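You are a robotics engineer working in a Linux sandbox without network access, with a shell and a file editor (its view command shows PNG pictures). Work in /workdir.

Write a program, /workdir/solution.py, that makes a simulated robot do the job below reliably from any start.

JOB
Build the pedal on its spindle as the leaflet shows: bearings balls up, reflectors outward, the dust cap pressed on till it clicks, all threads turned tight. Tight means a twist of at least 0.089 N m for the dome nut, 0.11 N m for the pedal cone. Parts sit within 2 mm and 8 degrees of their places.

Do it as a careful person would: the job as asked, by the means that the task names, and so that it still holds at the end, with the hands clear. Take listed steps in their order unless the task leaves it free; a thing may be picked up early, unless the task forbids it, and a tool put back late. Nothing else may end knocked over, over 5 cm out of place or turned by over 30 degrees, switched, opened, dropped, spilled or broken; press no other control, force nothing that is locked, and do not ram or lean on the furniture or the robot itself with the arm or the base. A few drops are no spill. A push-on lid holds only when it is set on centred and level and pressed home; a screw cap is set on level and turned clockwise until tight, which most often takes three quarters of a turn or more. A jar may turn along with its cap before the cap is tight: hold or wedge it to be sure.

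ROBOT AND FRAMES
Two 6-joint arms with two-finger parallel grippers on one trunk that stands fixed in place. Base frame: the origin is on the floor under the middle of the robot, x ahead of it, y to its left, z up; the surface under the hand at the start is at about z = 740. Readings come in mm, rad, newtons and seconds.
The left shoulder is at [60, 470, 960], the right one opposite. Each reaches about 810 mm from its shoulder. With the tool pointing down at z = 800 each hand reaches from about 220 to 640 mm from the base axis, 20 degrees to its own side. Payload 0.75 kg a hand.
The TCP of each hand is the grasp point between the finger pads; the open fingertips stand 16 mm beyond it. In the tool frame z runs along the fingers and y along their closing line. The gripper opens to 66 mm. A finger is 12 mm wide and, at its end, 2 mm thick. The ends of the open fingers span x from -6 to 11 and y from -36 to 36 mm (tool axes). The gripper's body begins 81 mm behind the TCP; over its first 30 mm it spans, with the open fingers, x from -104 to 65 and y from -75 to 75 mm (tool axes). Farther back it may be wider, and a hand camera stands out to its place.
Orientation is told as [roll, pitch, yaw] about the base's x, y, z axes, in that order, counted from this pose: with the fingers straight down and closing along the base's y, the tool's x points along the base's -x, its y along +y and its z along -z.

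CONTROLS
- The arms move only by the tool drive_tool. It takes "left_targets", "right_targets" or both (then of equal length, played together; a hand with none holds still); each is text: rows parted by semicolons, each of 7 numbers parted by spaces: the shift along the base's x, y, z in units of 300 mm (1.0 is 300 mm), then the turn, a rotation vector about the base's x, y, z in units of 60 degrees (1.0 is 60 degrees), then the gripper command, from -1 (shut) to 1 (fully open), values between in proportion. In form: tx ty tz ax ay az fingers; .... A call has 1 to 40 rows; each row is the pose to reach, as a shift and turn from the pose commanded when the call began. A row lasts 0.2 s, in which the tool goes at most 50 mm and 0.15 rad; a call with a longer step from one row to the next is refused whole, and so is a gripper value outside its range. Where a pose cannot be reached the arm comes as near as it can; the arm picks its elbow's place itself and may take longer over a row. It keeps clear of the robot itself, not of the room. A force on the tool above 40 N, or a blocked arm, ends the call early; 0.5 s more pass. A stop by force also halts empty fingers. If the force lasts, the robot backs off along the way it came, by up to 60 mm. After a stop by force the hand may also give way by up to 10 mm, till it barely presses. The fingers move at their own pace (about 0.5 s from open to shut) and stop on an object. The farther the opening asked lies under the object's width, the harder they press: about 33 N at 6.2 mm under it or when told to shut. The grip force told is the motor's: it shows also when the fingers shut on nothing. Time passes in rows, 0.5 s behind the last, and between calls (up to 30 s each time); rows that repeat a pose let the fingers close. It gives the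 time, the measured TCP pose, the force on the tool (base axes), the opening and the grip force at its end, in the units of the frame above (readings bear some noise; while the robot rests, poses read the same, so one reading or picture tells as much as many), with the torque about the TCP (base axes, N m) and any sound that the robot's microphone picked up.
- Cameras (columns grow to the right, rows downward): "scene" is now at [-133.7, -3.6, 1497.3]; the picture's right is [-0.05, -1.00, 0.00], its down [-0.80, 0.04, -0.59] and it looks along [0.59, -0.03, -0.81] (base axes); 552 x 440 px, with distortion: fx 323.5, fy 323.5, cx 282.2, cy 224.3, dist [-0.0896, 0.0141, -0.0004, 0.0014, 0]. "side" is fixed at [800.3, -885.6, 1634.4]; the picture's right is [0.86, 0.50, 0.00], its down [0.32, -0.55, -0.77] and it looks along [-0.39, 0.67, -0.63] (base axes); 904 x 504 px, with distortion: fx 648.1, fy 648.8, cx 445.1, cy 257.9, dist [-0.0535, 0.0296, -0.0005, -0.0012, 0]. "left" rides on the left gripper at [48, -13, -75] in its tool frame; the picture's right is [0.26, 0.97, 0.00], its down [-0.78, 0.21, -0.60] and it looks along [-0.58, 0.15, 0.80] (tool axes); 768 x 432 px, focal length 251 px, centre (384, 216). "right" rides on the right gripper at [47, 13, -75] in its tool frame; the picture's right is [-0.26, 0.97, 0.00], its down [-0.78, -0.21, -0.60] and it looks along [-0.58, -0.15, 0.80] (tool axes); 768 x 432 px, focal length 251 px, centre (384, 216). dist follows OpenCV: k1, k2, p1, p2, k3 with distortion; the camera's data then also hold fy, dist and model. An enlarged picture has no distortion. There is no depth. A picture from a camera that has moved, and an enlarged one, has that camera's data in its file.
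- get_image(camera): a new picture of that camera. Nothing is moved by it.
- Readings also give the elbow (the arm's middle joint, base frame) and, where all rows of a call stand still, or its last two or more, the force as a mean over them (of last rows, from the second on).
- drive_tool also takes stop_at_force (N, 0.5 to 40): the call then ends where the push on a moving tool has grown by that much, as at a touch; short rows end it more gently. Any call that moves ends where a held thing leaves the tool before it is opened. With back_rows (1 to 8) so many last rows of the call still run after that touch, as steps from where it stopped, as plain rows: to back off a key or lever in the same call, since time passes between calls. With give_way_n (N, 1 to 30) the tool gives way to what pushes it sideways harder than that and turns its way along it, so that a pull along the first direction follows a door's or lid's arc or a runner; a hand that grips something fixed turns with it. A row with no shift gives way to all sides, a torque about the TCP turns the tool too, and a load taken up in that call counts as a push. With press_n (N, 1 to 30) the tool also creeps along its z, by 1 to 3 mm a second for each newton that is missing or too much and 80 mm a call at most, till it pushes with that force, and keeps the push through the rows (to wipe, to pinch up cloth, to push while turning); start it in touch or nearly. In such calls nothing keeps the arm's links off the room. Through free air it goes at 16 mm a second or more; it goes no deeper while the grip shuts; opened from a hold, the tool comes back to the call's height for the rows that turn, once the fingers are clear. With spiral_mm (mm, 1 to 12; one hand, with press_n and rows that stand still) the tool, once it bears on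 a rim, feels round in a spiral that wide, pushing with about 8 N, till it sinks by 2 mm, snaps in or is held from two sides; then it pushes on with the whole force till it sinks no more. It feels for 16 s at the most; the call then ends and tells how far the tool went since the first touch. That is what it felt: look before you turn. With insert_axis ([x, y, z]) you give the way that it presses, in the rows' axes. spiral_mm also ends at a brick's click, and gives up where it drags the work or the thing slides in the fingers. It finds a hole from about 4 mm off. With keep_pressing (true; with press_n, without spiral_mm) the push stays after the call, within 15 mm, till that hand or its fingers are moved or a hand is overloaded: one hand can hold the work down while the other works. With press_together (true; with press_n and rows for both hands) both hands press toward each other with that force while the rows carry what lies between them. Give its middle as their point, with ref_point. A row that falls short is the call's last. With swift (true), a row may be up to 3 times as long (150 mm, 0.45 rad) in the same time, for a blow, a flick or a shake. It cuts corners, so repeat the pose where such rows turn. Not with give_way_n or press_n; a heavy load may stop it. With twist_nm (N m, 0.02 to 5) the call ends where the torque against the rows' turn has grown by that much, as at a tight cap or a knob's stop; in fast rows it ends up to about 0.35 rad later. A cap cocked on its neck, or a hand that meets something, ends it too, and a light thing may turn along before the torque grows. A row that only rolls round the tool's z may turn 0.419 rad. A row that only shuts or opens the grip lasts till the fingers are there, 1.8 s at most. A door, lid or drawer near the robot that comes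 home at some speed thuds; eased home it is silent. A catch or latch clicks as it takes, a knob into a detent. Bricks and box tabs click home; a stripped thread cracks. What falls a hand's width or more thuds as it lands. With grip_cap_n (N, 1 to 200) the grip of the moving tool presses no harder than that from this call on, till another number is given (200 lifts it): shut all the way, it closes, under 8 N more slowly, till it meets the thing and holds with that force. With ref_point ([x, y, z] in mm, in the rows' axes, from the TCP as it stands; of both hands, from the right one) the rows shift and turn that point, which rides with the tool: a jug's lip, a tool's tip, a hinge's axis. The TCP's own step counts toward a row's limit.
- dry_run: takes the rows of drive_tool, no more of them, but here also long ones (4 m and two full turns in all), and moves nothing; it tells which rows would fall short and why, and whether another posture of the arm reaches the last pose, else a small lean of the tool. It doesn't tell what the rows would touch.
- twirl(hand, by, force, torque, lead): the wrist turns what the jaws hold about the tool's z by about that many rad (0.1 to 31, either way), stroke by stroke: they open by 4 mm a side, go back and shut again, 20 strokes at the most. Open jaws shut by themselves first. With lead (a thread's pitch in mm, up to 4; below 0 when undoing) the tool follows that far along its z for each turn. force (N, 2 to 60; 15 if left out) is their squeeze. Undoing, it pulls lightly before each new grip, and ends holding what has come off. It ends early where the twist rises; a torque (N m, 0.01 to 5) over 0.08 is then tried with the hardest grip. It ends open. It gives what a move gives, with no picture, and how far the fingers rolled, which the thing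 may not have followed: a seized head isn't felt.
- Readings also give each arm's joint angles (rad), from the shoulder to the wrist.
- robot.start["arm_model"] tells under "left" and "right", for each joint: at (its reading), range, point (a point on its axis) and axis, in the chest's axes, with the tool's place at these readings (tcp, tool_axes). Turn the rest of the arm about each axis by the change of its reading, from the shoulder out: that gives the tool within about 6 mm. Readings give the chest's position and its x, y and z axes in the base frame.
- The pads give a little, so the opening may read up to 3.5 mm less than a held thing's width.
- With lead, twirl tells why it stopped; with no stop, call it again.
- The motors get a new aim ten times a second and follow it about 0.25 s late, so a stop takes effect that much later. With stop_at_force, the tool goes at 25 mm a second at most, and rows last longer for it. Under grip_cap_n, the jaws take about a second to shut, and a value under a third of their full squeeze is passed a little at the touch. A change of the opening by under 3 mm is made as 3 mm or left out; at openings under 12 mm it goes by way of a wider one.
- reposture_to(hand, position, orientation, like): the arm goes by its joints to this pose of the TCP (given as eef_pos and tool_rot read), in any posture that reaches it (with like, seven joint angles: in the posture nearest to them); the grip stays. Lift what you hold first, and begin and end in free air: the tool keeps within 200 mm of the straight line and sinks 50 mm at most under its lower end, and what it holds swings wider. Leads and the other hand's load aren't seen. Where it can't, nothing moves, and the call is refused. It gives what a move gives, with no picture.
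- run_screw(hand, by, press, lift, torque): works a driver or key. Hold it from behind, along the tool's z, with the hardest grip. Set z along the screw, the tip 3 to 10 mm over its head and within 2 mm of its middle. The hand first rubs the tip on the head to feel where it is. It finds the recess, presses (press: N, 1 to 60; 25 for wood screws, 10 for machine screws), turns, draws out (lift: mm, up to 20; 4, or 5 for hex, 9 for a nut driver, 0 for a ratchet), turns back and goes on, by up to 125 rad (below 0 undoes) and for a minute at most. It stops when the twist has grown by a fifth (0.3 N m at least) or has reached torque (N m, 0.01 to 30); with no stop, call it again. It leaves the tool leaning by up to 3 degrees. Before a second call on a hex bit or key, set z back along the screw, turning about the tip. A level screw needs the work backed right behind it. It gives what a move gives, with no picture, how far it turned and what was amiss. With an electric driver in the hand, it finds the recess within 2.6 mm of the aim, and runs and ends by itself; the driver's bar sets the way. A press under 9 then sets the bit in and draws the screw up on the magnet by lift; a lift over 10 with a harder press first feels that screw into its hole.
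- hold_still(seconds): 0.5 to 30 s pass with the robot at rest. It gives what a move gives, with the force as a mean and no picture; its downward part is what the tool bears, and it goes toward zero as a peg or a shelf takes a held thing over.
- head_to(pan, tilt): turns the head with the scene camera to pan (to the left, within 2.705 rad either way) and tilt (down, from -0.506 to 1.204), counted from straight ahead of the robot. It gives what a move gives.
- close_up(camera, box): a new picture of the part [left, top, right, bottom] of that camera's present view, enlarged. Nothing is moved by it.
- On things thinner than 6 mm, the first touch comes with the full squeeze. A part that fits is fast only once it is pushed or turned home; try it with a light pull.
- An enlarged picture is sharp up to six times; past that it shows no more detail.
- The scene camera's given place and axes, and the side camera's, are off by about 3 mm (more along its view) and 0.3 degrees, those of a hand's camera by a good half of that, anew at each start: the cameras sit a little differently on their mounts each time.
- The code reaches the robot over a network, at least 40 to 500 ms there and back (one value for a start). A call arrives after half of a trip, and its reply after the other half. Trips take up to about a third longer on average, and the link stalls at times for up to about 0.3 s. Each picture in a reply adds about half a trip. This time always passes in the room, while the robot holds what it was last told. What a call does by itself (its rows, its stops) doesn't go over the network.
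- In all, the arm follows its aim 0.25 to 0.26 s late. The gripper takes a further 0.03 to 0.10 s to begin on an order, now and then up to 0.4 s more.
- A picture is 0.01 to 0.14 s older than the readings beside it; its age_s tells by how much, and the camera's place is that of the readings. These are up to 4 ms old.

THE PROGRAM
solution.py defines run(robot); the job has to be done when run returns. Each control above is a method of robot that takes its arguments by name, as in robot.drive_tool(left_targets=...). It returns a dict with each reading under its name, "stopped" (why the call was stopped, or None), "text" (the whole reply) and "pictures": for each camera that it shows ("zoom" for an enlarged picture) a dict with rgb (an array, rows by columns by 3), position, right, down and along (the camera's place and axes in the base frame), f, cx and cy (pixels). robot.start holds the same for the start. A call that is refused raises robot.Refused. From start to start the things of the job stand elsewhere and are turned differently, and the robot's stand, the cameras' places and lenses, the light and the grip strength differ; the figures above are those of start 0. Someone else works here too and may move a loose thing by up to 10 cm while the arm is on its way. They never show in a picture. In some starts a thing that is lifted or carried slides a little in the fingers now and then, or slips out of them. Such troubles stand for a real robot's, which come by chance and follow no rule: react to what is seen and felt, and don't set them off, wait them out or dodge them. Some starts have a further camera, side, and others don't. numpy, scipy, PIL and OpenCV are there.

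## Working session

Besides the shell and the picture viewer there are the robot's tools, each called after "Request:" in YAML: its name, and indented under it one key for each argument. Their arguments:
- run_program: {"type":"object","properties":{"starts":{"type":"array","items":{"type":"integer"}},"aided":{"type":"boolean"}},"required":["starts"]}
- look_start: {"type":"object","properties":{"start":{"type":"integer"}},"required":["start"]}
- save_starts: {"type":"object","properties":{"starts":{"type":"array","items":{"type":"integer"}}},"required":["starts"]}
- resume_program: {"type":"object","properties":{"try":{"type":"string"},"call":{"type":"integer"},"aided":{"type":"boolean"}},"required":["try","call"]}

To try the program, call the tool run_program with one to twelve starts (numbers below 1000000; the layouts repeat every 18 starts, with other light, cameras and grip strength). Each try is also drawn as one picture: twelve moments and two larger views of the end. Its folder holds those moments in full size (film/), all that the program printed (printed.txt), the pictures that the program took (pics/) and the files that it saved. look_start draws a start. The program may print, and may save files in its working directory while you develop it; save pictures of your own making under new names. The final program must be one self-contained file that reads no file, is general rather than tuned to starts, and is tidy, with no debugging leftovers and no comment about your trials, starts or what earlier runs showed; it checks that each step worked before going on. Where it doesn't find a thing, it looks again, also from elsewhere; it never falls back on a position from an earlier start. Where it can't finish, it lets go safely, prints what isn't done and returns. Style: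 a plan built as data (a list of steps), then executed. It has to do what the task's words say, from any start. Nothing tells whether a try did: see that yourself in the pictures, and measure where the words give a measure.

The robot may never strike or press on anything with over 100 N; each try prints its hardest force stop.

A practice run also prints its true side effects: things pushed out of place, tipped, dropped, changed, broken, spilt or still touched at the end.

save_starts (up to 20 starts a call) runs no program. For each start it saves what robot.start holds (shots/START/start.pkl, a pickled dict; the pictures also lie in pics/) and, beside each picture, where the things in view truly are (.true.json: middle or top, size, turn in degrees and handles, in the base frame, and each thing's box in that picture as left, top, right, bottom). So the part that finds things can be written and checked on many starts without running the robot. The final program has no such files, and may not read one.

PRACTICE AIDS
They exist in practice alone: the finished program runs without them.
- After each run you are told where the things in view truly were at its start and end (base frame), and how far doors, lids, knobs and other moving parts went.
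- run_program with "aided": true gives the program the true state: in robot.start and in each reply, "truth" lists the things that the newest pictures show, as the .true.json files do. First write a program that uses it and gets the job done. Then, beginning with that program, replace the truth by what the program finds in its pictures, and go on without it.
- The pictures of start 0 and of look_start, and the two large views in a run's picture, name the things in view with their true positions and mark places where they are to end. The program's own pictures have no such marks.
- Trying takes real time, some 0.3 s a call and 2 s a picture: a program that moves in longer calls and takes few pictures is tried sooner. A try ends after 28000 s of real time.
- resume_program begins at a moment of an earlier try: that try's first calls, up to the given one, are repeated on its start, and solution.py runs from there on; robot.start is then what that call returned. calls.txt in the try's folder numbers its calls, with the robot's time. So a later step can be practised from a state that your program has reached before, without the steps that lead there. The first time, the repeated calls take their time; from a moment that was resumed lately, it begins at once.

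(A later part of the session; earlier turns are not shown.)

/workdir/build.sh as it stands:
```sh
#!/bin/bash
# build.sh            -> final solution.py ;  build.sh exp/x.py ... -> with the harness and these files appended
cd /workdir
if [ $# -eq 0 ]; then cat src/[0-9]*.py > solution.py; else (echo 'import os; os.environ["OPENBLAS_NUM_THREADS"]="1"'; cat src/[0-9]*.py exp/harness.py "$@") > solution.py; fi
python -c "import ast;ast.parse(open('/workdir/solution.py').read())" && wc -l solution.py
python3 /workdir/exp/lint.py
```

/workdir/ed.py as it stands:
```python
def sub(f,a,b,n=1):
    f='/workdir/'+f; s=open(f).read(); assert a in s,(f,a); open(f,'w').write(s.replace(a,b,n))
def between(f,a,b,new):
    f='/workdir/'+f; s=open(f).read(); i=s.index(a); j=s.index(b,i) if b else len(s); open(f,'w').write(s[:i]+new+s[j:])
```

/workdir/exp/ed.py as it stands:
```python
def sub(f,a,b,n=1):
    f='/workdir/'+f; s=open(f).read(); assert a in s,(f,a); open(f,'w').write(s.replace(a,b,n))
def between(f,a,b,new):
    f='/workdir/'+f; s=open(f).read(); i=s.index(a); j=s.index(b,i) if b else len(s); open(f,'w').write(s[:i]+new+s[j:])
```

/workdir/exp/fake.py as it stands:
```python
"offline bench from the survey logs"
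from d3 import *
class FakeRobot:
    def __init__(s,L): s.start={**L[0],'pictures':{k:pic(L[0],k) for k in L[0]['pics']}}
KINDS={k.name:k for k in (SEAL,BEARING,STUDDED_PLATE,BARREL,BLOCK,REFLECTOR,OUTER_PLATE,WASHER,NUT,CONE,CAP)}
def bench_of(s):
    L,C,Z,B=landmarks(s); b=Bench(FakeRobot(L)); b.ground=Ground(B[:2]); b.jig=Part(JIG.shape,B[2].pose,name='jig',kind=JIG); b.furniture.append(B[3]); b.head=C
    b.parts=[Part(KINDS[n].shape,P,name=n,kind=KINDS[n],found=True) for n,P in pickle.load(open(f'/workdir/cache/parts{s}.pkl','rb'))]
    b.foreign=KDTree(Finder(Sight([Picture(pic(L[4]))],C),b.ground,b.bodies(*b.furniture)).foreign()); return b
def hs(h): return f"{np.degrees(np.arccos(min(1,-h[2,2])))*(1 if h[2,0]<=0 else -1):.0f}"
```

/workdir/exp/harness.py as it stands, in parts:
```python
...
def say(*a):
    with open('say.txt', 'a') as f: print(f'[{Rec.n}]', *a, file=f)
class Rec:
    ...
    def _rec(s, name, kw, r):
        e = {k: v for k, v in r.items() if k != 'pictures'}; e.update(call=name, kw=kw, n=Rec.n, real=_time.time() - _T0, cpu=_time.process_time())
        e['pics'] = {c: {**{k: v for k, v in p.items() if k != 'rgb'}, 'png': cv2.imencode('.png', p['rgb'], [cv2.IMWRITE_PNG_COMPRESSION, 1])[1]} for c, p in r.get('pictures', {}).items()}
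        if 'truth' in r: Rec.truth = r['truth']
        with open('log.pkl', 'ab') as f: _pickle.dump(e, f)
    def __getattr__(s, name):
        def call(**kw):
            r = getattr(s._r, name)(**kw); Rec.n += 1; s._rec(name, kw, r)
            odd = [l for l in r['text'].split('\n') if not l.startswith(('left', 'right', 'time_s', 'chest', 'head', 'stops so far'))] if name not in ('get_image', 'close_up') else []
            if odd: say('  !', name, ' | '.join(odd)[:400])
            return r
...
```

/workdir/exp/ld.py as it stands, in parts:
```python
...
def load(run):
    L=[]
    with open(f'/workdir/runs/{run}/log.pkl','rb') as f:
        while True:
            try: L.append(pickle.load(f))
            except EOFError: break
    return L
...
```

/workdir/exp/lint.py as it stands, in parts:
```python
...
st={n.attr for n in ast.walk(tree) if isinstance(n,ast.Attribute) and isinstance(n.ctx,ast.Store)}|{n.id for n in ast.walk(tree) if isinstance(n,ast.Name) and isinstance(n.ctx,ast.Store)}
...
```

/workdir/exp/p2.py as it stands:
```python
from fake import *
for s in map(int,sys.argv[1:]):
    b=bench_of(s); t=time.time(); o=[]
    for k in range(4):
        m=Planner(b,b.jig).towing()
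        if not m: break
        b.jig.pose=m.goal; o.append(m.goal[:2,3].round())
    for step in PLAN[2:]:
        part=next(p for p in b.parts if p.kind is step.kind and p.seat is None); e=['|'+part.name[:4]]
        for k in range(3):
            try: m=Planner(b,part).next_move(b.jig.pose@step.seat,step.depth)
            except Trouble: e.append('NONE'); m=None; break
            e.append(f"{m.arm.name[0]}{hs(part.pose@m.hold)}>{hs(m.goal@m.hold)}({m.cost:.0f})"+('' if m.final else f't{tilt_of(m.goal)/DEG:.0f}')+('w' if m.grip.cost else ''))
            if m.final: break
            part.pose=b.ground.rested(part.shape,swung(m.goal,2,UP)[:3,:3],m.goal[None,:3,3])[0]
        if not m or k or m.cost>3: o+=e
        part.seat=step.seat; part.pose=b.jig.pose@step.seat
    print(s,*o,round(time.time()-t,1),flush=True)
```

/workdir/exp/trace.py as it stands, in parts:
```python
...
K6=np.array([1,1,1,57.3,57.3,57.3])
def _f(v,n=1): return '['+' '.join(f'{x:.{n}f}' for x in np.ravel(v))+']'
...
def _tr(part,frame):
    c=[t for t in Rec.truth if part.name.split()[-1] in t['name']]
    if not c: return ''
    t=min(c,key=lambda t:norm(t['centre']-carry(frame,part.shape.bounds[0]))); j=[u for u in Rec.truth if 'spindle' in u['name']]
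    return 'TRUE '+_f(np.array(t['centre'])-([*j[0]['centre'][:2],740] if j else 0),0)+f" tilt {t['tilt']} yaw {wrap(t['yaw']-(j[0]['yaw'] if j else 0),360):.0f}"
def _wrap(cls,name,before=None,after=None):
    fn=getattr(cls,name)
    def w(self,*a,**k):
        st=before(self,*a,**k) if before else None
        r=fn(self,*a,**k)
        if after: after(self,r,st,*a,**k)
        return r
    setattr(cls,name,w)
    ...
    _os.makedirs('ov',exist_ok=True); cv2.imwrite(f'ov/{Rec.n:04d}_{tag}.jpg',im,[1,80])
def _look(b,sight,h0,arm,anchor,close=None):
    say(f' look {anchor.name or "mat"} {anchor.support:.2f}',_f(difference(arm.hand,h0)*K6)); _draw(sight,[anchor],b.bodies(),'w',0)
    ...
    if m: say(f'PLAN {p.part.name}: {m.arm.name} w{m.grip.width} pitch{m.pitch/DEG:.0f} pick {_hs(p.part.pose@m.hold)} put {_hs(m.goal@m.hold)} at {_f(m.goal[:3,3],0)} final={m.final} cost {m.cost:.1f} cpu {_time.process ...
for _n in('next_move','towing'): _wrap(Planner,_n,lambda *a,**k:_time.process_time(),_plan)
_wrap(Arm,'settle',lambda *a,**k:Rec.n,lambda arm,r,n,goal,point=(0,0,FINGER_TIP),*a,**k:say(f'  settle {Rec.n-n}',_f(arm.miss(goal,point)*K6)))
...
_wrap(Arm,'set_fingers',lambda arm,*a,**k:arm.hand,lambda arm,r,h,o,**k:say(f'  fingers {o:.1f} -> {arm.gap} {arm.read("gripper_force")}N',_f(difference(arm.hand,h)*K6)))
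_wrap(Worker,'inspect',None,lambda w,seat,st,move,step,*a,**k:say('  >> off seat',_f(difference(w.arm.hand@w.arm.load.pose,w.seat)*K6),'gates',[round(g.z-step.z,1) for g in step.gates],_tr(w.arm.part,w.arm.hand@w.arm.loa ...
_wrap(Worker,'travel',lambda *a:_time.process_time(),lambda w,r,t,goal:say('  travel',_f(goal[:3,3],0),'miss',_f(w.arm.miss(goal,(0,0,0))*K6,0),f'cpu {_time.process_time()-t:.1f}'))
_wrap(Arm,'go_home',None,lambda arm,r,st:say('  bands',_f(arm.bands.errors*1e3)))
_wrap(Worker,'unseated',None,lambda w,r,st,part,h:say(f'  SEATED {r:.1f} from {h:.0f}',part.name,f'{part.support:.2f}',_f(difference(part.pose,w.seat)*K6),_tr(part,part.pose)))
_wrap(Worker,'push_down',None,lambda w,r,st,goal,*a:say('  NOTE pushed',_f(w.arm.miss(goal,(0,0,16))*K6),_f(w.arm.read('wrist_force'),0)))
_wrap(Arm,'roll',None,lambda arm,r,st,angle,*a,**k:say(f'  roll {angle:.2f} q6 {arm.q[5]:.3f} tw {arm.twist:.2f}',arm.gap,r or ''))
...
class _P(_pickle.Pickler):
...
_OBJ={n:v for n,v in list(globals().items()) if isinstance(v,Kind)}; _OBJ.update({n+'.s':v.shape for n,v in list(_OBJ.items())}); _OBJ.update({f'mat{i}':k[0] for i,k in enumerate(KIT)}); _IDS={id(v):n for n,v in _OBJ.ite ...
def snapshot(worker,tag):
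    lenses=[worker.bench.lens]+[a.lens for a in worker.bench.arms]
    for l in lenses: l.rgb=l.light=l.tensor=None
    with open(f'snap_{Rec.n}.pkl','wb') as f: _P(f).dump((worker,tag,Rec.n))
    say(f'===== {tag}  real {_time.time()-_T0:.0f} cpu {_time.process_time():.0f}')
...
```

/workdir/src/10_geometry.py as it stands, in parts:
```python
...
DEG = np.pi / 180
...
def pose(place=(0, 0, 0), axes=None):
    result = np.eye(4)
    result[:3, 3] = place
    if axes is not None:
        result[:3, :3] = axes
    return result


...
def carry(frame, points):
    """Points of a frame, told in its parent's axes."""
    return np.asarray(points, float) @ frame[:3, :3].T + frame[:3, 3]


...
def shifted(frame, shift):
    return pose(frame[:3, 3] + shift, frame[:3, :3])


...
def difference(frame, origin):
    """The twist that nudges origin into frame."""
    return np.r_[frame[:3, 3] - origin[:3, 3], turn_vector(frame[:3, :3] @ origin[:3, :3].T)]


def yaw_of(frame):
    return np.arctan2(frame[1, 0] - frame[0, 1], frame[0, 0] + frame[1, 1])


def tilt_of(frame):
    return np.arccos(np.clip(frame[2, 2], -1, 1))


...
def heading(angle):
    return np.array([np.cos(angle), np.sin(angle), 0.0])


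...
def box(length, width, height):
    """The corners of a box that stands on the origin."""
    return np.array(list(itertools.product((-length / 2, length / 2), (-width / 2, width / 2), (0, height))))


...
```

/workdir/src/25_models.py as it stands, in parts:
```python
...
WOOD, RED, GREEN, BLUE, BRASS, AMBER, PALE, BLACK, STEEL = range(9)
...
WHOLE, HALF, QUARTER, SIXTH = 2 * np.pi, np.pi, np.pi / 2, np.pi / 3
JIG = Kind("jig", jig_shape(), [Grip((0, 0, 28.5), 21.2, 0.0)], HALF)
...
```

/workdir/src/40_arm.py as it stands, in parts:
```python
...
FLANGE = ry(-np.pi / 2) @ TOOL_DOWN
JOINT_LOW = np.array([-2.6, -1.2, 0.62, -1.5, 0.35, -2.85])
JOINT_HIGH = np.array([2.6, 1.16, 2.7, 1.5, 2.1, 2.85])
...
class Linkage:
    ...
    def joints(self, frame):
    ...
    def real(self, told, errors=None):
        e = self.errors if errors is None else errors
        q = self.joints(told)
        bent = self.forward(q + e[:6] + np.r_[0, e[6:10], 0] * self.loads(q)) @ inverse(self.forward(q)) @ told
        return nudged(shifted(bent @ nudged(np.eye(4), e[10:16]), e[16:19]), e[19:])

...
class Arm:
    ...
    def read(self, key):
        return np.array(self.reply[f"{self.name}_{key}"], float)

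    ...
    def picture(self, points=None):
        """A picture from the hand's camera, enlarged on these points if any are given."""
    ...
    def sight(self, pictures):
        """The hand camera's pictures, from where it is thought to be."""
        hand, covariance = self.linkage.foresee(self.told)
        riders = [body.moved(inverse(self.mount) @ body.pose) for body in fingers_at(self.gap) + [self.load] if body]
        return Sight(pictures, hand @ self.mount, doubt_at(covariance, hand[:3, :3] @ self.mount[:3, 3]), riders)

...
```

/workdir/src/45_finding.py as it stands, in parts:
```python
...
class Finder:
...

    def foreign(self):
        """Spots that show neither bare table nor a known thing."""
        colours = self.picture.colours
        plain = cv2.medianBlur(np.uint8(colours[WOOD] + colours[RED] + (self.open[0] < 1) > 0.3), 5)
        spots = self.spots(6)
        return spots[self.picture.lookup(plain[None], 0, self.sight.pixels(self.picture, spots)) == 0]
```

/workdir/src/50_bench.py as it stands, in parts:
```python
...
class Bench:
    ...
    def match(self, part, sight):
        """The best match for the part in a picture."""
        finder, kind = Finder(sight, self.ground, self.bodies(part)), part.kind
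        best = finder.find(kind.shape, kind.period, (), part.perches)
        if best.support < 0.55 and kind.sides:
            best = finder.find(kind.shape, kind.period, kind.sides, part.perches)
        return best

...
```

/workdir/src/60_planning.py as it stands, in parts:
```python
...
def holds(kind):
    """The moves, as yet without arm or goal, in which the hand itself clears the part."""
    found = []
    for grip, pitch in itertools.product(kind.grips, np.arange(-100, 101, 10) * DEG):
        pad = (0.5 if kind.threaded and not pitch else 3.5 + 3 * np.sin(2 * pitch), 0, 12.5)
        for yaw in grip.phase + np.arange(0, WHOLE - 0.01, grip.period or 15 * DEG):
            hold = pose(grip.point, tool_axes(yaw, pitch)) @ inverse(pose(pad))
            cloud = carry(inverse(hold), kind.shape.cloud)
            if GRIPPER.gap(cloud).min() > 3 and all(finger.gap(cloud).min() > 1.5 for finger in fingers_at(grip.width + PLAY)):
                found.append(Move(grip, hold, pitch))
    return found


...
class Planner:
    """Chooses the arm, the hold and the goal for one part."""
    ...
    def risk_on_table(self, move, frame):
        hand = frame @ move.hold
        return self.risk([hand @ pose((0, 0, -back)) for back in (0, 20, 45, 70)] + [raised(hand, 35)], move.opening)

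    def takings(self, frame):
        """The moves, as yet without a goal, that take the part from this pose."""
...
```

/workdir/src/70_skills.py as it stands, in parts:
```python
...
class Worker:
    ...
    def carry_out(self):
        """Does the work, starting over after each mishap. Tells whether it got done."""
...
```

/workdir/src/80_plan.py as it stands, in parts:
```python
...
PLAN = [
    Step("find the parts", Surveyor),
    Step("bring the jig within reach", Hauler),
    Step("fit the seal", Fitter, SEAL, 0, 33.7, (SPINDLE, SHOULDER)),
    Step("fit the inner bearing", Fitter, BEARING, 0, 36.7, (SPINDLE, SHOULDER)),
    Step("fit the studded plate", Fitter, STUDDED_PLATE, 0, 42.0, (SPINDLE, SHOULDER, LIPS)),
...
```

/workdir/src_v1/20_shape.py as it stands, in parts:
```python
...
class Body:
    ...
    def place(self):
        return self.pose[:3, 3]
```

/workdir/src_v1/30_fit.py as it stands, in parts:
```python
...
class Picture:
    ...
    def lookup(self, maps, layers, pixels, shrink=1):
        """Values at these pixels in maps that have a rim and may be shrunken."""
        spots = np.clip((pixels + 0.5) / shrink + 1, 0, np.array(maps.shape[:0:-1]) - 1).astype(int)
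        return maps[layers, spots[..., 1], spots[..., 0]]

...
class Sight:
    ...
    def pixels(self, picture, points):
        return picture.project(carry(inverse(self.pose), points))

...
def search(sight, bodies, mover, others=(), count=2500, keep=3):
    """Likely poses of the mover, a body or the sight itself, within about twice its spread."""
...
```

```bash
cd /workdir/exp && python3 - <<'E'
from fake import *
print(box(94,70,0))
b=bench_of(14); print(b.jig.pose[:3,3]); P=carry(shifted(b.jig.pose,[280-b.jig.place[0],21-b.jig.place[1],0]),box(94,70,0)); print(P[::2],b.foreign.query(P)[0], len(b.foreign.data))
b=bench_of(16); p=Planner(b,b.jig); T=list(p.takings(b.jig.pose)); print(b.jig.place,yaw_of(b.jig.pose)/DEG,len(T),sum(p.risk_on_table(m,b.jig.pose)<np.inf for m in T))
E
```

```text
[[-47. -35.   0.]
 [-47. -35.   0.]
 [-47.  35.   0.]
 [-47.  35.   0.]
 [ 47. -35.   0.]
 [ 47. -35.   0.]
 [ 47.  35.   0.]
 [ 47.  35.   0.]]
[480.48  61.03 739.92]
[[285.29 -37.36 739.72]
 [225.6   -0.79 740.05]
 [334.4   42.79 739.78]
 [274.71  79.36 740.11]] [11.31 11.31  5.73  5.73 73.89 73.89 24.85 24.85] 2341
[388.06 -64.75 740.1 ] -142.7990033820731 0 0
```

```bash
cd /workdir/exp && python3 - <<'E'
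from fake import *
for s in (16,11):
    b=bench_of(s); p=Planner(b,b.jig)
    for m in holds(JIG):
        h=b.jig.pose@m.hold
        print(s,round(m.pitch/DEG),round(np.arctan2(-m.hold[0,1],m.hold[1,1])/DEG),[a.linkage.joints(h).round(2) for a in b.arms])
E
```

```text
16 30 0 [array([-0.86,  1.38,  0.2 , -0.52,  1.6 ,  1.63]), array([ 0.85,  1.38,  0.2 ,  0.11,  2.08, -2.91])]
16 30 180 [array([-1.18,  1.38,  0.2 ,  0.51,  1.69, -1.8 ]), array([ 0.95,  0.6 ,  1.79, -0.54,  0.29,  0.78])]
11 30 0 [array([-0.78,  1.38,  0.2 , -0.14,  2.07,  2.87]), array([ 0.84,  1.38,  0.2 ,  0.51,  1.66, -1.75])]
11 30 180 [array([-0.89,  0.63,  1.73,  0.56,  0.33, -0.84]), array([ 1.14,  1.38,  0.2 , -0.52,  1.62,  1.67])]
```

```bash
cd /workdir && python3 - <<'E'
from ed import *
sub('src/40_arm.py','-1.5, 0.35, -2.85]','-1.5, 0.22, -2.85]')
sub('src/60_planning.py','np.arange(-100, 101, 10) * DEG','np.arange(-100, 101, 5 if kind.period == HALF else 10) * DEG')
between('src/45_finding.py','''    def foreign(self):''',None,'''    def foreign(self):
        """Spots that show neither bare table nor a known thing, and all that lie beyond the table's near edge."""
        colours, spots = self.picture.colours, self.spots(6)
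        plain = cv2.medianBlur(np.uint8(colours[WOOD] + colours[RED] + (self.open[0] < 1) > 0.3), 5)
        odd = self.picture.lookup(plain[None], 0, self.sight.pixels(self.picture, spots)) == 0
        halves = (spots @ heading(angle * DEG) < reach for angle in range(-25, 26) for reach in range(180, 400, 4))
        return spots[odd | max(halves, key=lambda half: np.sum(odd[half & (spots[:, 0] > 220)] - 0.3))]


''')
E
cd exp; OMP_NUM_THREADS=1 python3 p2.py 5 11 14 15 16 17 7 & OMP_NUM_THREADS=1 python3 top.py 5 14 16 17 11 9 3 1; wait
```

```text
5 [424.  91.] |seal l30>30(5) |bear r30>30(4) |refl r15>15(6)t0w l5>5(1) |refl r15>15(5)t0w l0>-0(0) |wash r-30>-30(4) |wash r-30>-30(3) |dome r-10>-10(4)t0 l0>-0(1) |dome r20>20(4)t0 l0>-0(0) |bear r-30>-30(4) |cone r-25>30(7)t40 l0>-0(0) |dust r30>30(4) 11.3
11 |seal l30>30(4) |bear l20>20(3) |refl r0>0(2)t0 l0>0(0) |refl r0>0(3)t0 l10>10(1) |dome r0>0(2)t0 l0>0(0) |dome r0>0(3)t0 l0>0(1) |cone r-18>40(8)t40 l0>0(0) |dust l20>20(3) 7.2
14 [340.  -9.] |seal r30>30(4) 1.5
15 |seal l30>30(5) |stud l-25>52(11)t28w l-5>-5(2) |refl l-40>-40(5) |refl r5>5(2)t0 l0>0(0) |wash r-40>-40(4) |dome l10>10(3)t0 l0>0(0) |dome r10>10(3)t0 l0>0(0) 8.6
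16 [298. -25.] |seal r30>30(5) |stud l0>0(5)t0w l-5>-5(2) 5.0
17 [360. -38.] |seal r30>30(4) |stud l15>15(7)t0w l-5>-5(3) |dome r-10>-10(5)t0 r0>0(1) 4.5
7 [314. -10.] |seal r30>30(4) |stud l1>72(15)t28w l-5>-5(1) 3.4Traceback (most recent call last):
  File "/workdir/exp/top.py", line 22, in <module>
    ims.append(cv2.resize(top(b,ex,Planner(b,nut).free_spots(),str(s)),None,fx=.8,fy=.8,interpolation=cv2.INTER_AREA))
                          ~~~^^^^^^^^^^^^^^^^^^^^^^^^^^^^^^^^^^^^^^^^^
  File "/workdir/exp/top.py", line 9, in top
    for u in px(np.array(spots).reshape(-1,3)): cv2.circle(im,tuple(map(int,u)),4,(0,140,255),-1)
                ~~~~~~~~~~~~~~~~~~~~~~~^^^^^^
ValueError: cannot reshape array of size 1 into shape (3)
```

View /workdir/v/top.png

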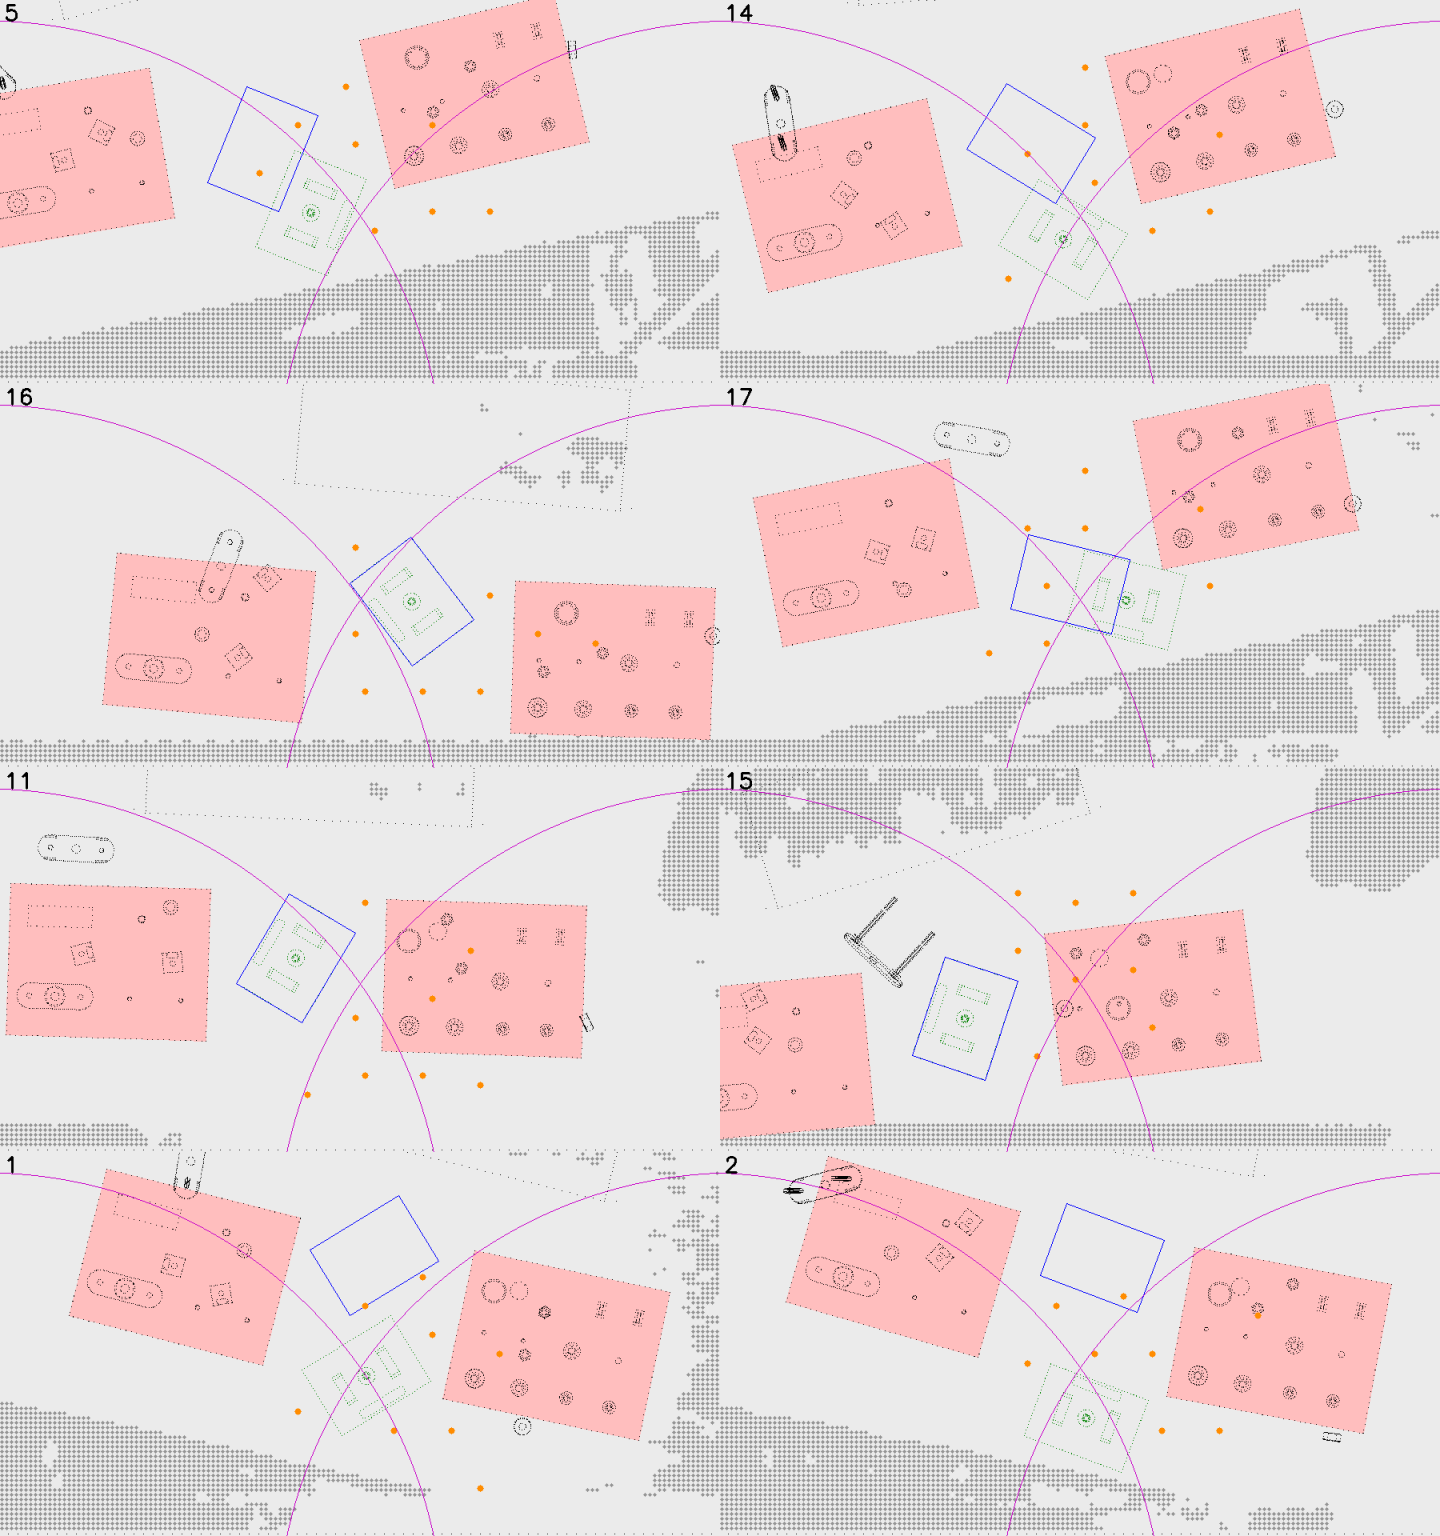

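```bash
cd /workdir && sed -i 's/Planner(b,nut).free_spots()/list(itertools.islice(Planner(b,nut).free_spots(),20))/' exp/top.py && python3 - <<'E'
from ed import *
f='exp/trace.py'
sub(f,"_wrap(Worker,'inspect',None,lambda w,seat,st,move,step,*a,**k:","_wrap(Fitter,'inspect',None,lambda w,seat,st,*a,**k:")
sub(f,"[round(g.z-step.z,1) for g in step.gates]","[round(g.z-w.step.z,1) for g in w.step.gates]")
sub(f,"_wrap(Worker,'unseated',None,lambda w,r,st,part,h:say(f'  SEATED {r:.1f} from {h:.0f}',part.name,f'{part.support:.2f}',_f(difference(part.pose,w.seat)*K6),_tr(part,part.pose)))","_wrap(Fitter,'unseated',None,lambda w,r,st,h:say(f'  SEATED {r:.1f} from {h:.0f}',w.part.name,f'{w.part.support:.2f}',_f(difference(w.part.pose,w.seat)*K6),_tr(w.part,w.part.pose)))")
sub(f,"_wrap(Worker,'push_down'","_wrap(Fitter,'push_down'")
sub(f,"def _look(b,sight,h0,arm,anchor,close=None):","def _look(b,sight,h0,arm,anchor,*a,**k):")
sub(f,"('next_move','towing')","('next_move','towing','putting_away')")
between(f,"def snapshot(",None,'''def snapshot(bench,tag):
    for l in [bench.lens]+[a.lens for a in bench.arms]: l.rgb=l.light=l.tensor=None
    for a in bench.arms: a.reply={k:v for k,v in a.reply.items() if k!='pictures'}
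    with open(f'snap_{Rec.n}.pkl','wb') as f: _P(f).dump((bench,tag,Rec.n))
    say(f'===== {tag} {PLAN[tag].title} real {_time.time()-_T0:.0f} cpu {_time.process_time():.0f}')
def restore(robot,path):
    class U(_pickle.Unpickler):
        def persistent_load(s,n): return robot if n=='robot' else _OBJ.get(n) or globals()[n]
    bench,tag,Rec.n=U(open('/workdir/runs/'+path,'rb')).load(); return bench,tag
_wrap(Worker,'carry_out',lambda w:snapshot(w.bench,PLAN.index(w.step)))
_wrap(Fitter,'recover',lambda w,a:say('RECOVER',a,_tr(w.part,w.part.pose)))
_wrap(Worker,'put_down',lambda w:w.arm.part,lambda w,r,part:say('  PUT',_f(part.place,0),f'tilt {tilt_of(part.pose)/DEG:.0f}',_tr(part,part.pose)))
def _track(b,r,st): say('TRACK',*[_f(difference(l.pose,p)[[0,1,5]]*[1,1,57.3],0) for l,p in zip([b.jig,*b.ground.mats],st)],'jig at',_f(b.jig.place[:2],0),f'{yaw_of(b.jig.pose)/DEG:.0f}',[(t['centre'][:2],t['yaw']) for t in Rec.truth if 'spindle' in t['name']],_SUP[-6:])
_SUP=[]
_wrap(Finder,'refine',None,lambda f,r,st,*a,**k:_SUP.append(round(float(r.support),2)))
_wrap(Bench,'track_landmarks',lambda b:[_SUP.clear()]and[l.pose for l in [b.jig,*b.ground.mats]],_track)
_print=print
def print(*a,**k):
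    if 'file' not in k:
        say('PRINT',*a)
        if _sys.exc_info()[0] not in (None,Trouble): say(_tb.format_exc())
    _print(*a,**k)
''')
sub('exp/harness.py',"cv2.imencode('.png', p['rgb'], [cv2.IMWRITE_PNG_COMPRESSION, 1])[1]","cv2.imencode('.jpg', p['rgb'], [cv2.IMWRITE_JPEG_QUALITY, 93, cv2.IMWRITE_JPEG_SAMPLING_FACTOR, cv2.IMWRITE_JPEG_SAMPLING_FACTOR_444])[1]")
sub('exp/harness.py',"""        def call(**kw):
""","""        def call(**kw):
            if _os.path.exists('STOP') or _os.path.exists('/workdir/STOP'): raise KeyError('stopped by hand')
""")
E
cat > exp/e10.py <<'E'
_run=run
def run(robot):
    try: _run(Rec(robot))
    except Exception: say(_tb.format_exc())
E
cat > exp/e12.py <<'E'
def run(robot):
    robot=Rec(robot); path,*last=open('/workdir/exp/snap.txt').read().split(); b,tag=restore(robot,path)
    try:
        for step in PLAN[tag:int(last[0])+1 if last else None]:
            if not step.worker(b,step).carry_out(): break
    except Exception: say(_tb.format_exc())
E
cat > exp/st.py <<'E'
"status of the runs with this number prefix: calls per step, troubles, final truth errors"
import sys,re,glob
Z={'seal':35,'bearing':(40,117),'studded plate':82.5,'barrel':78,'tread block':78,'reflector':81,'outer plate':115,'washer':115,'dome nut':123,'cone':125,'dust cap':124}
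for d in sorted(sum([glob.glob(f'/workdir/runs/{a}*') for a in sys.argv[1:]],[]),key=lambda d:(d.split('/')[-1][:3],int(d.split('start')[-1]))):
    try: T=open(d+'/say.txt').read().split('\n')
    except OSError: continue
    n=[int(m[1]) for l in T if (m:=re.match(r'\[(\d+)\] =====',l))]; last=max([int(m[1]) for l in T if (m:=re.match(r'\[(\d+)\]',l))]); s=int(d.split('start')[-1])
    print(d.split('/')[-1],f'L{s%18}',last,' '.join(str(b-a) for a,b in zip(n,n[1:]+[last])),'BUILT' if any('pedal is built' in l for l in T) else '')
    seated=None
    for l in T+['=====']:
        if 'SEATED' in l: seated=l
        if '=====' in l and seated:
            m=re.search(r'from \S+ ([a-z ]+) .*TRUE \[\S+ \S+ (\S+)\] tilt (\d+)',seated)
            if m and (min(abs(float(m[2])-z) for z in (Z[m[1]] if isinstance(Z[m[1]],tuple) else [Z[m[1]]]))>1.1 or 3<int(m[3])<177): print('    BAD',seated[:150])
            seated=None
        if ('PRINT' in l and 'is built' not in l) or 'Error' in l or ('heard' in l and 'snap' not in l) or 'left the tool;' in l or 'passed its limit' in l and '!' in l: print('   ',re.sub(r'PRINT |  ! drive_tool |; the commanded.*|\(the readings.*','',l)[:130])
E
./build.sh exp/trace.py exp/e10.py; df -h /workdir | tail -1; du -sh runs; free -m | head -2
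```

```text
2496 solution.py
/dev/vda        252G  4.0G   78G   5% /
2.4G	runs
               total        used        free      shared  buff/cache   available
Mem:            3984         378        3364          13         470        3606
```

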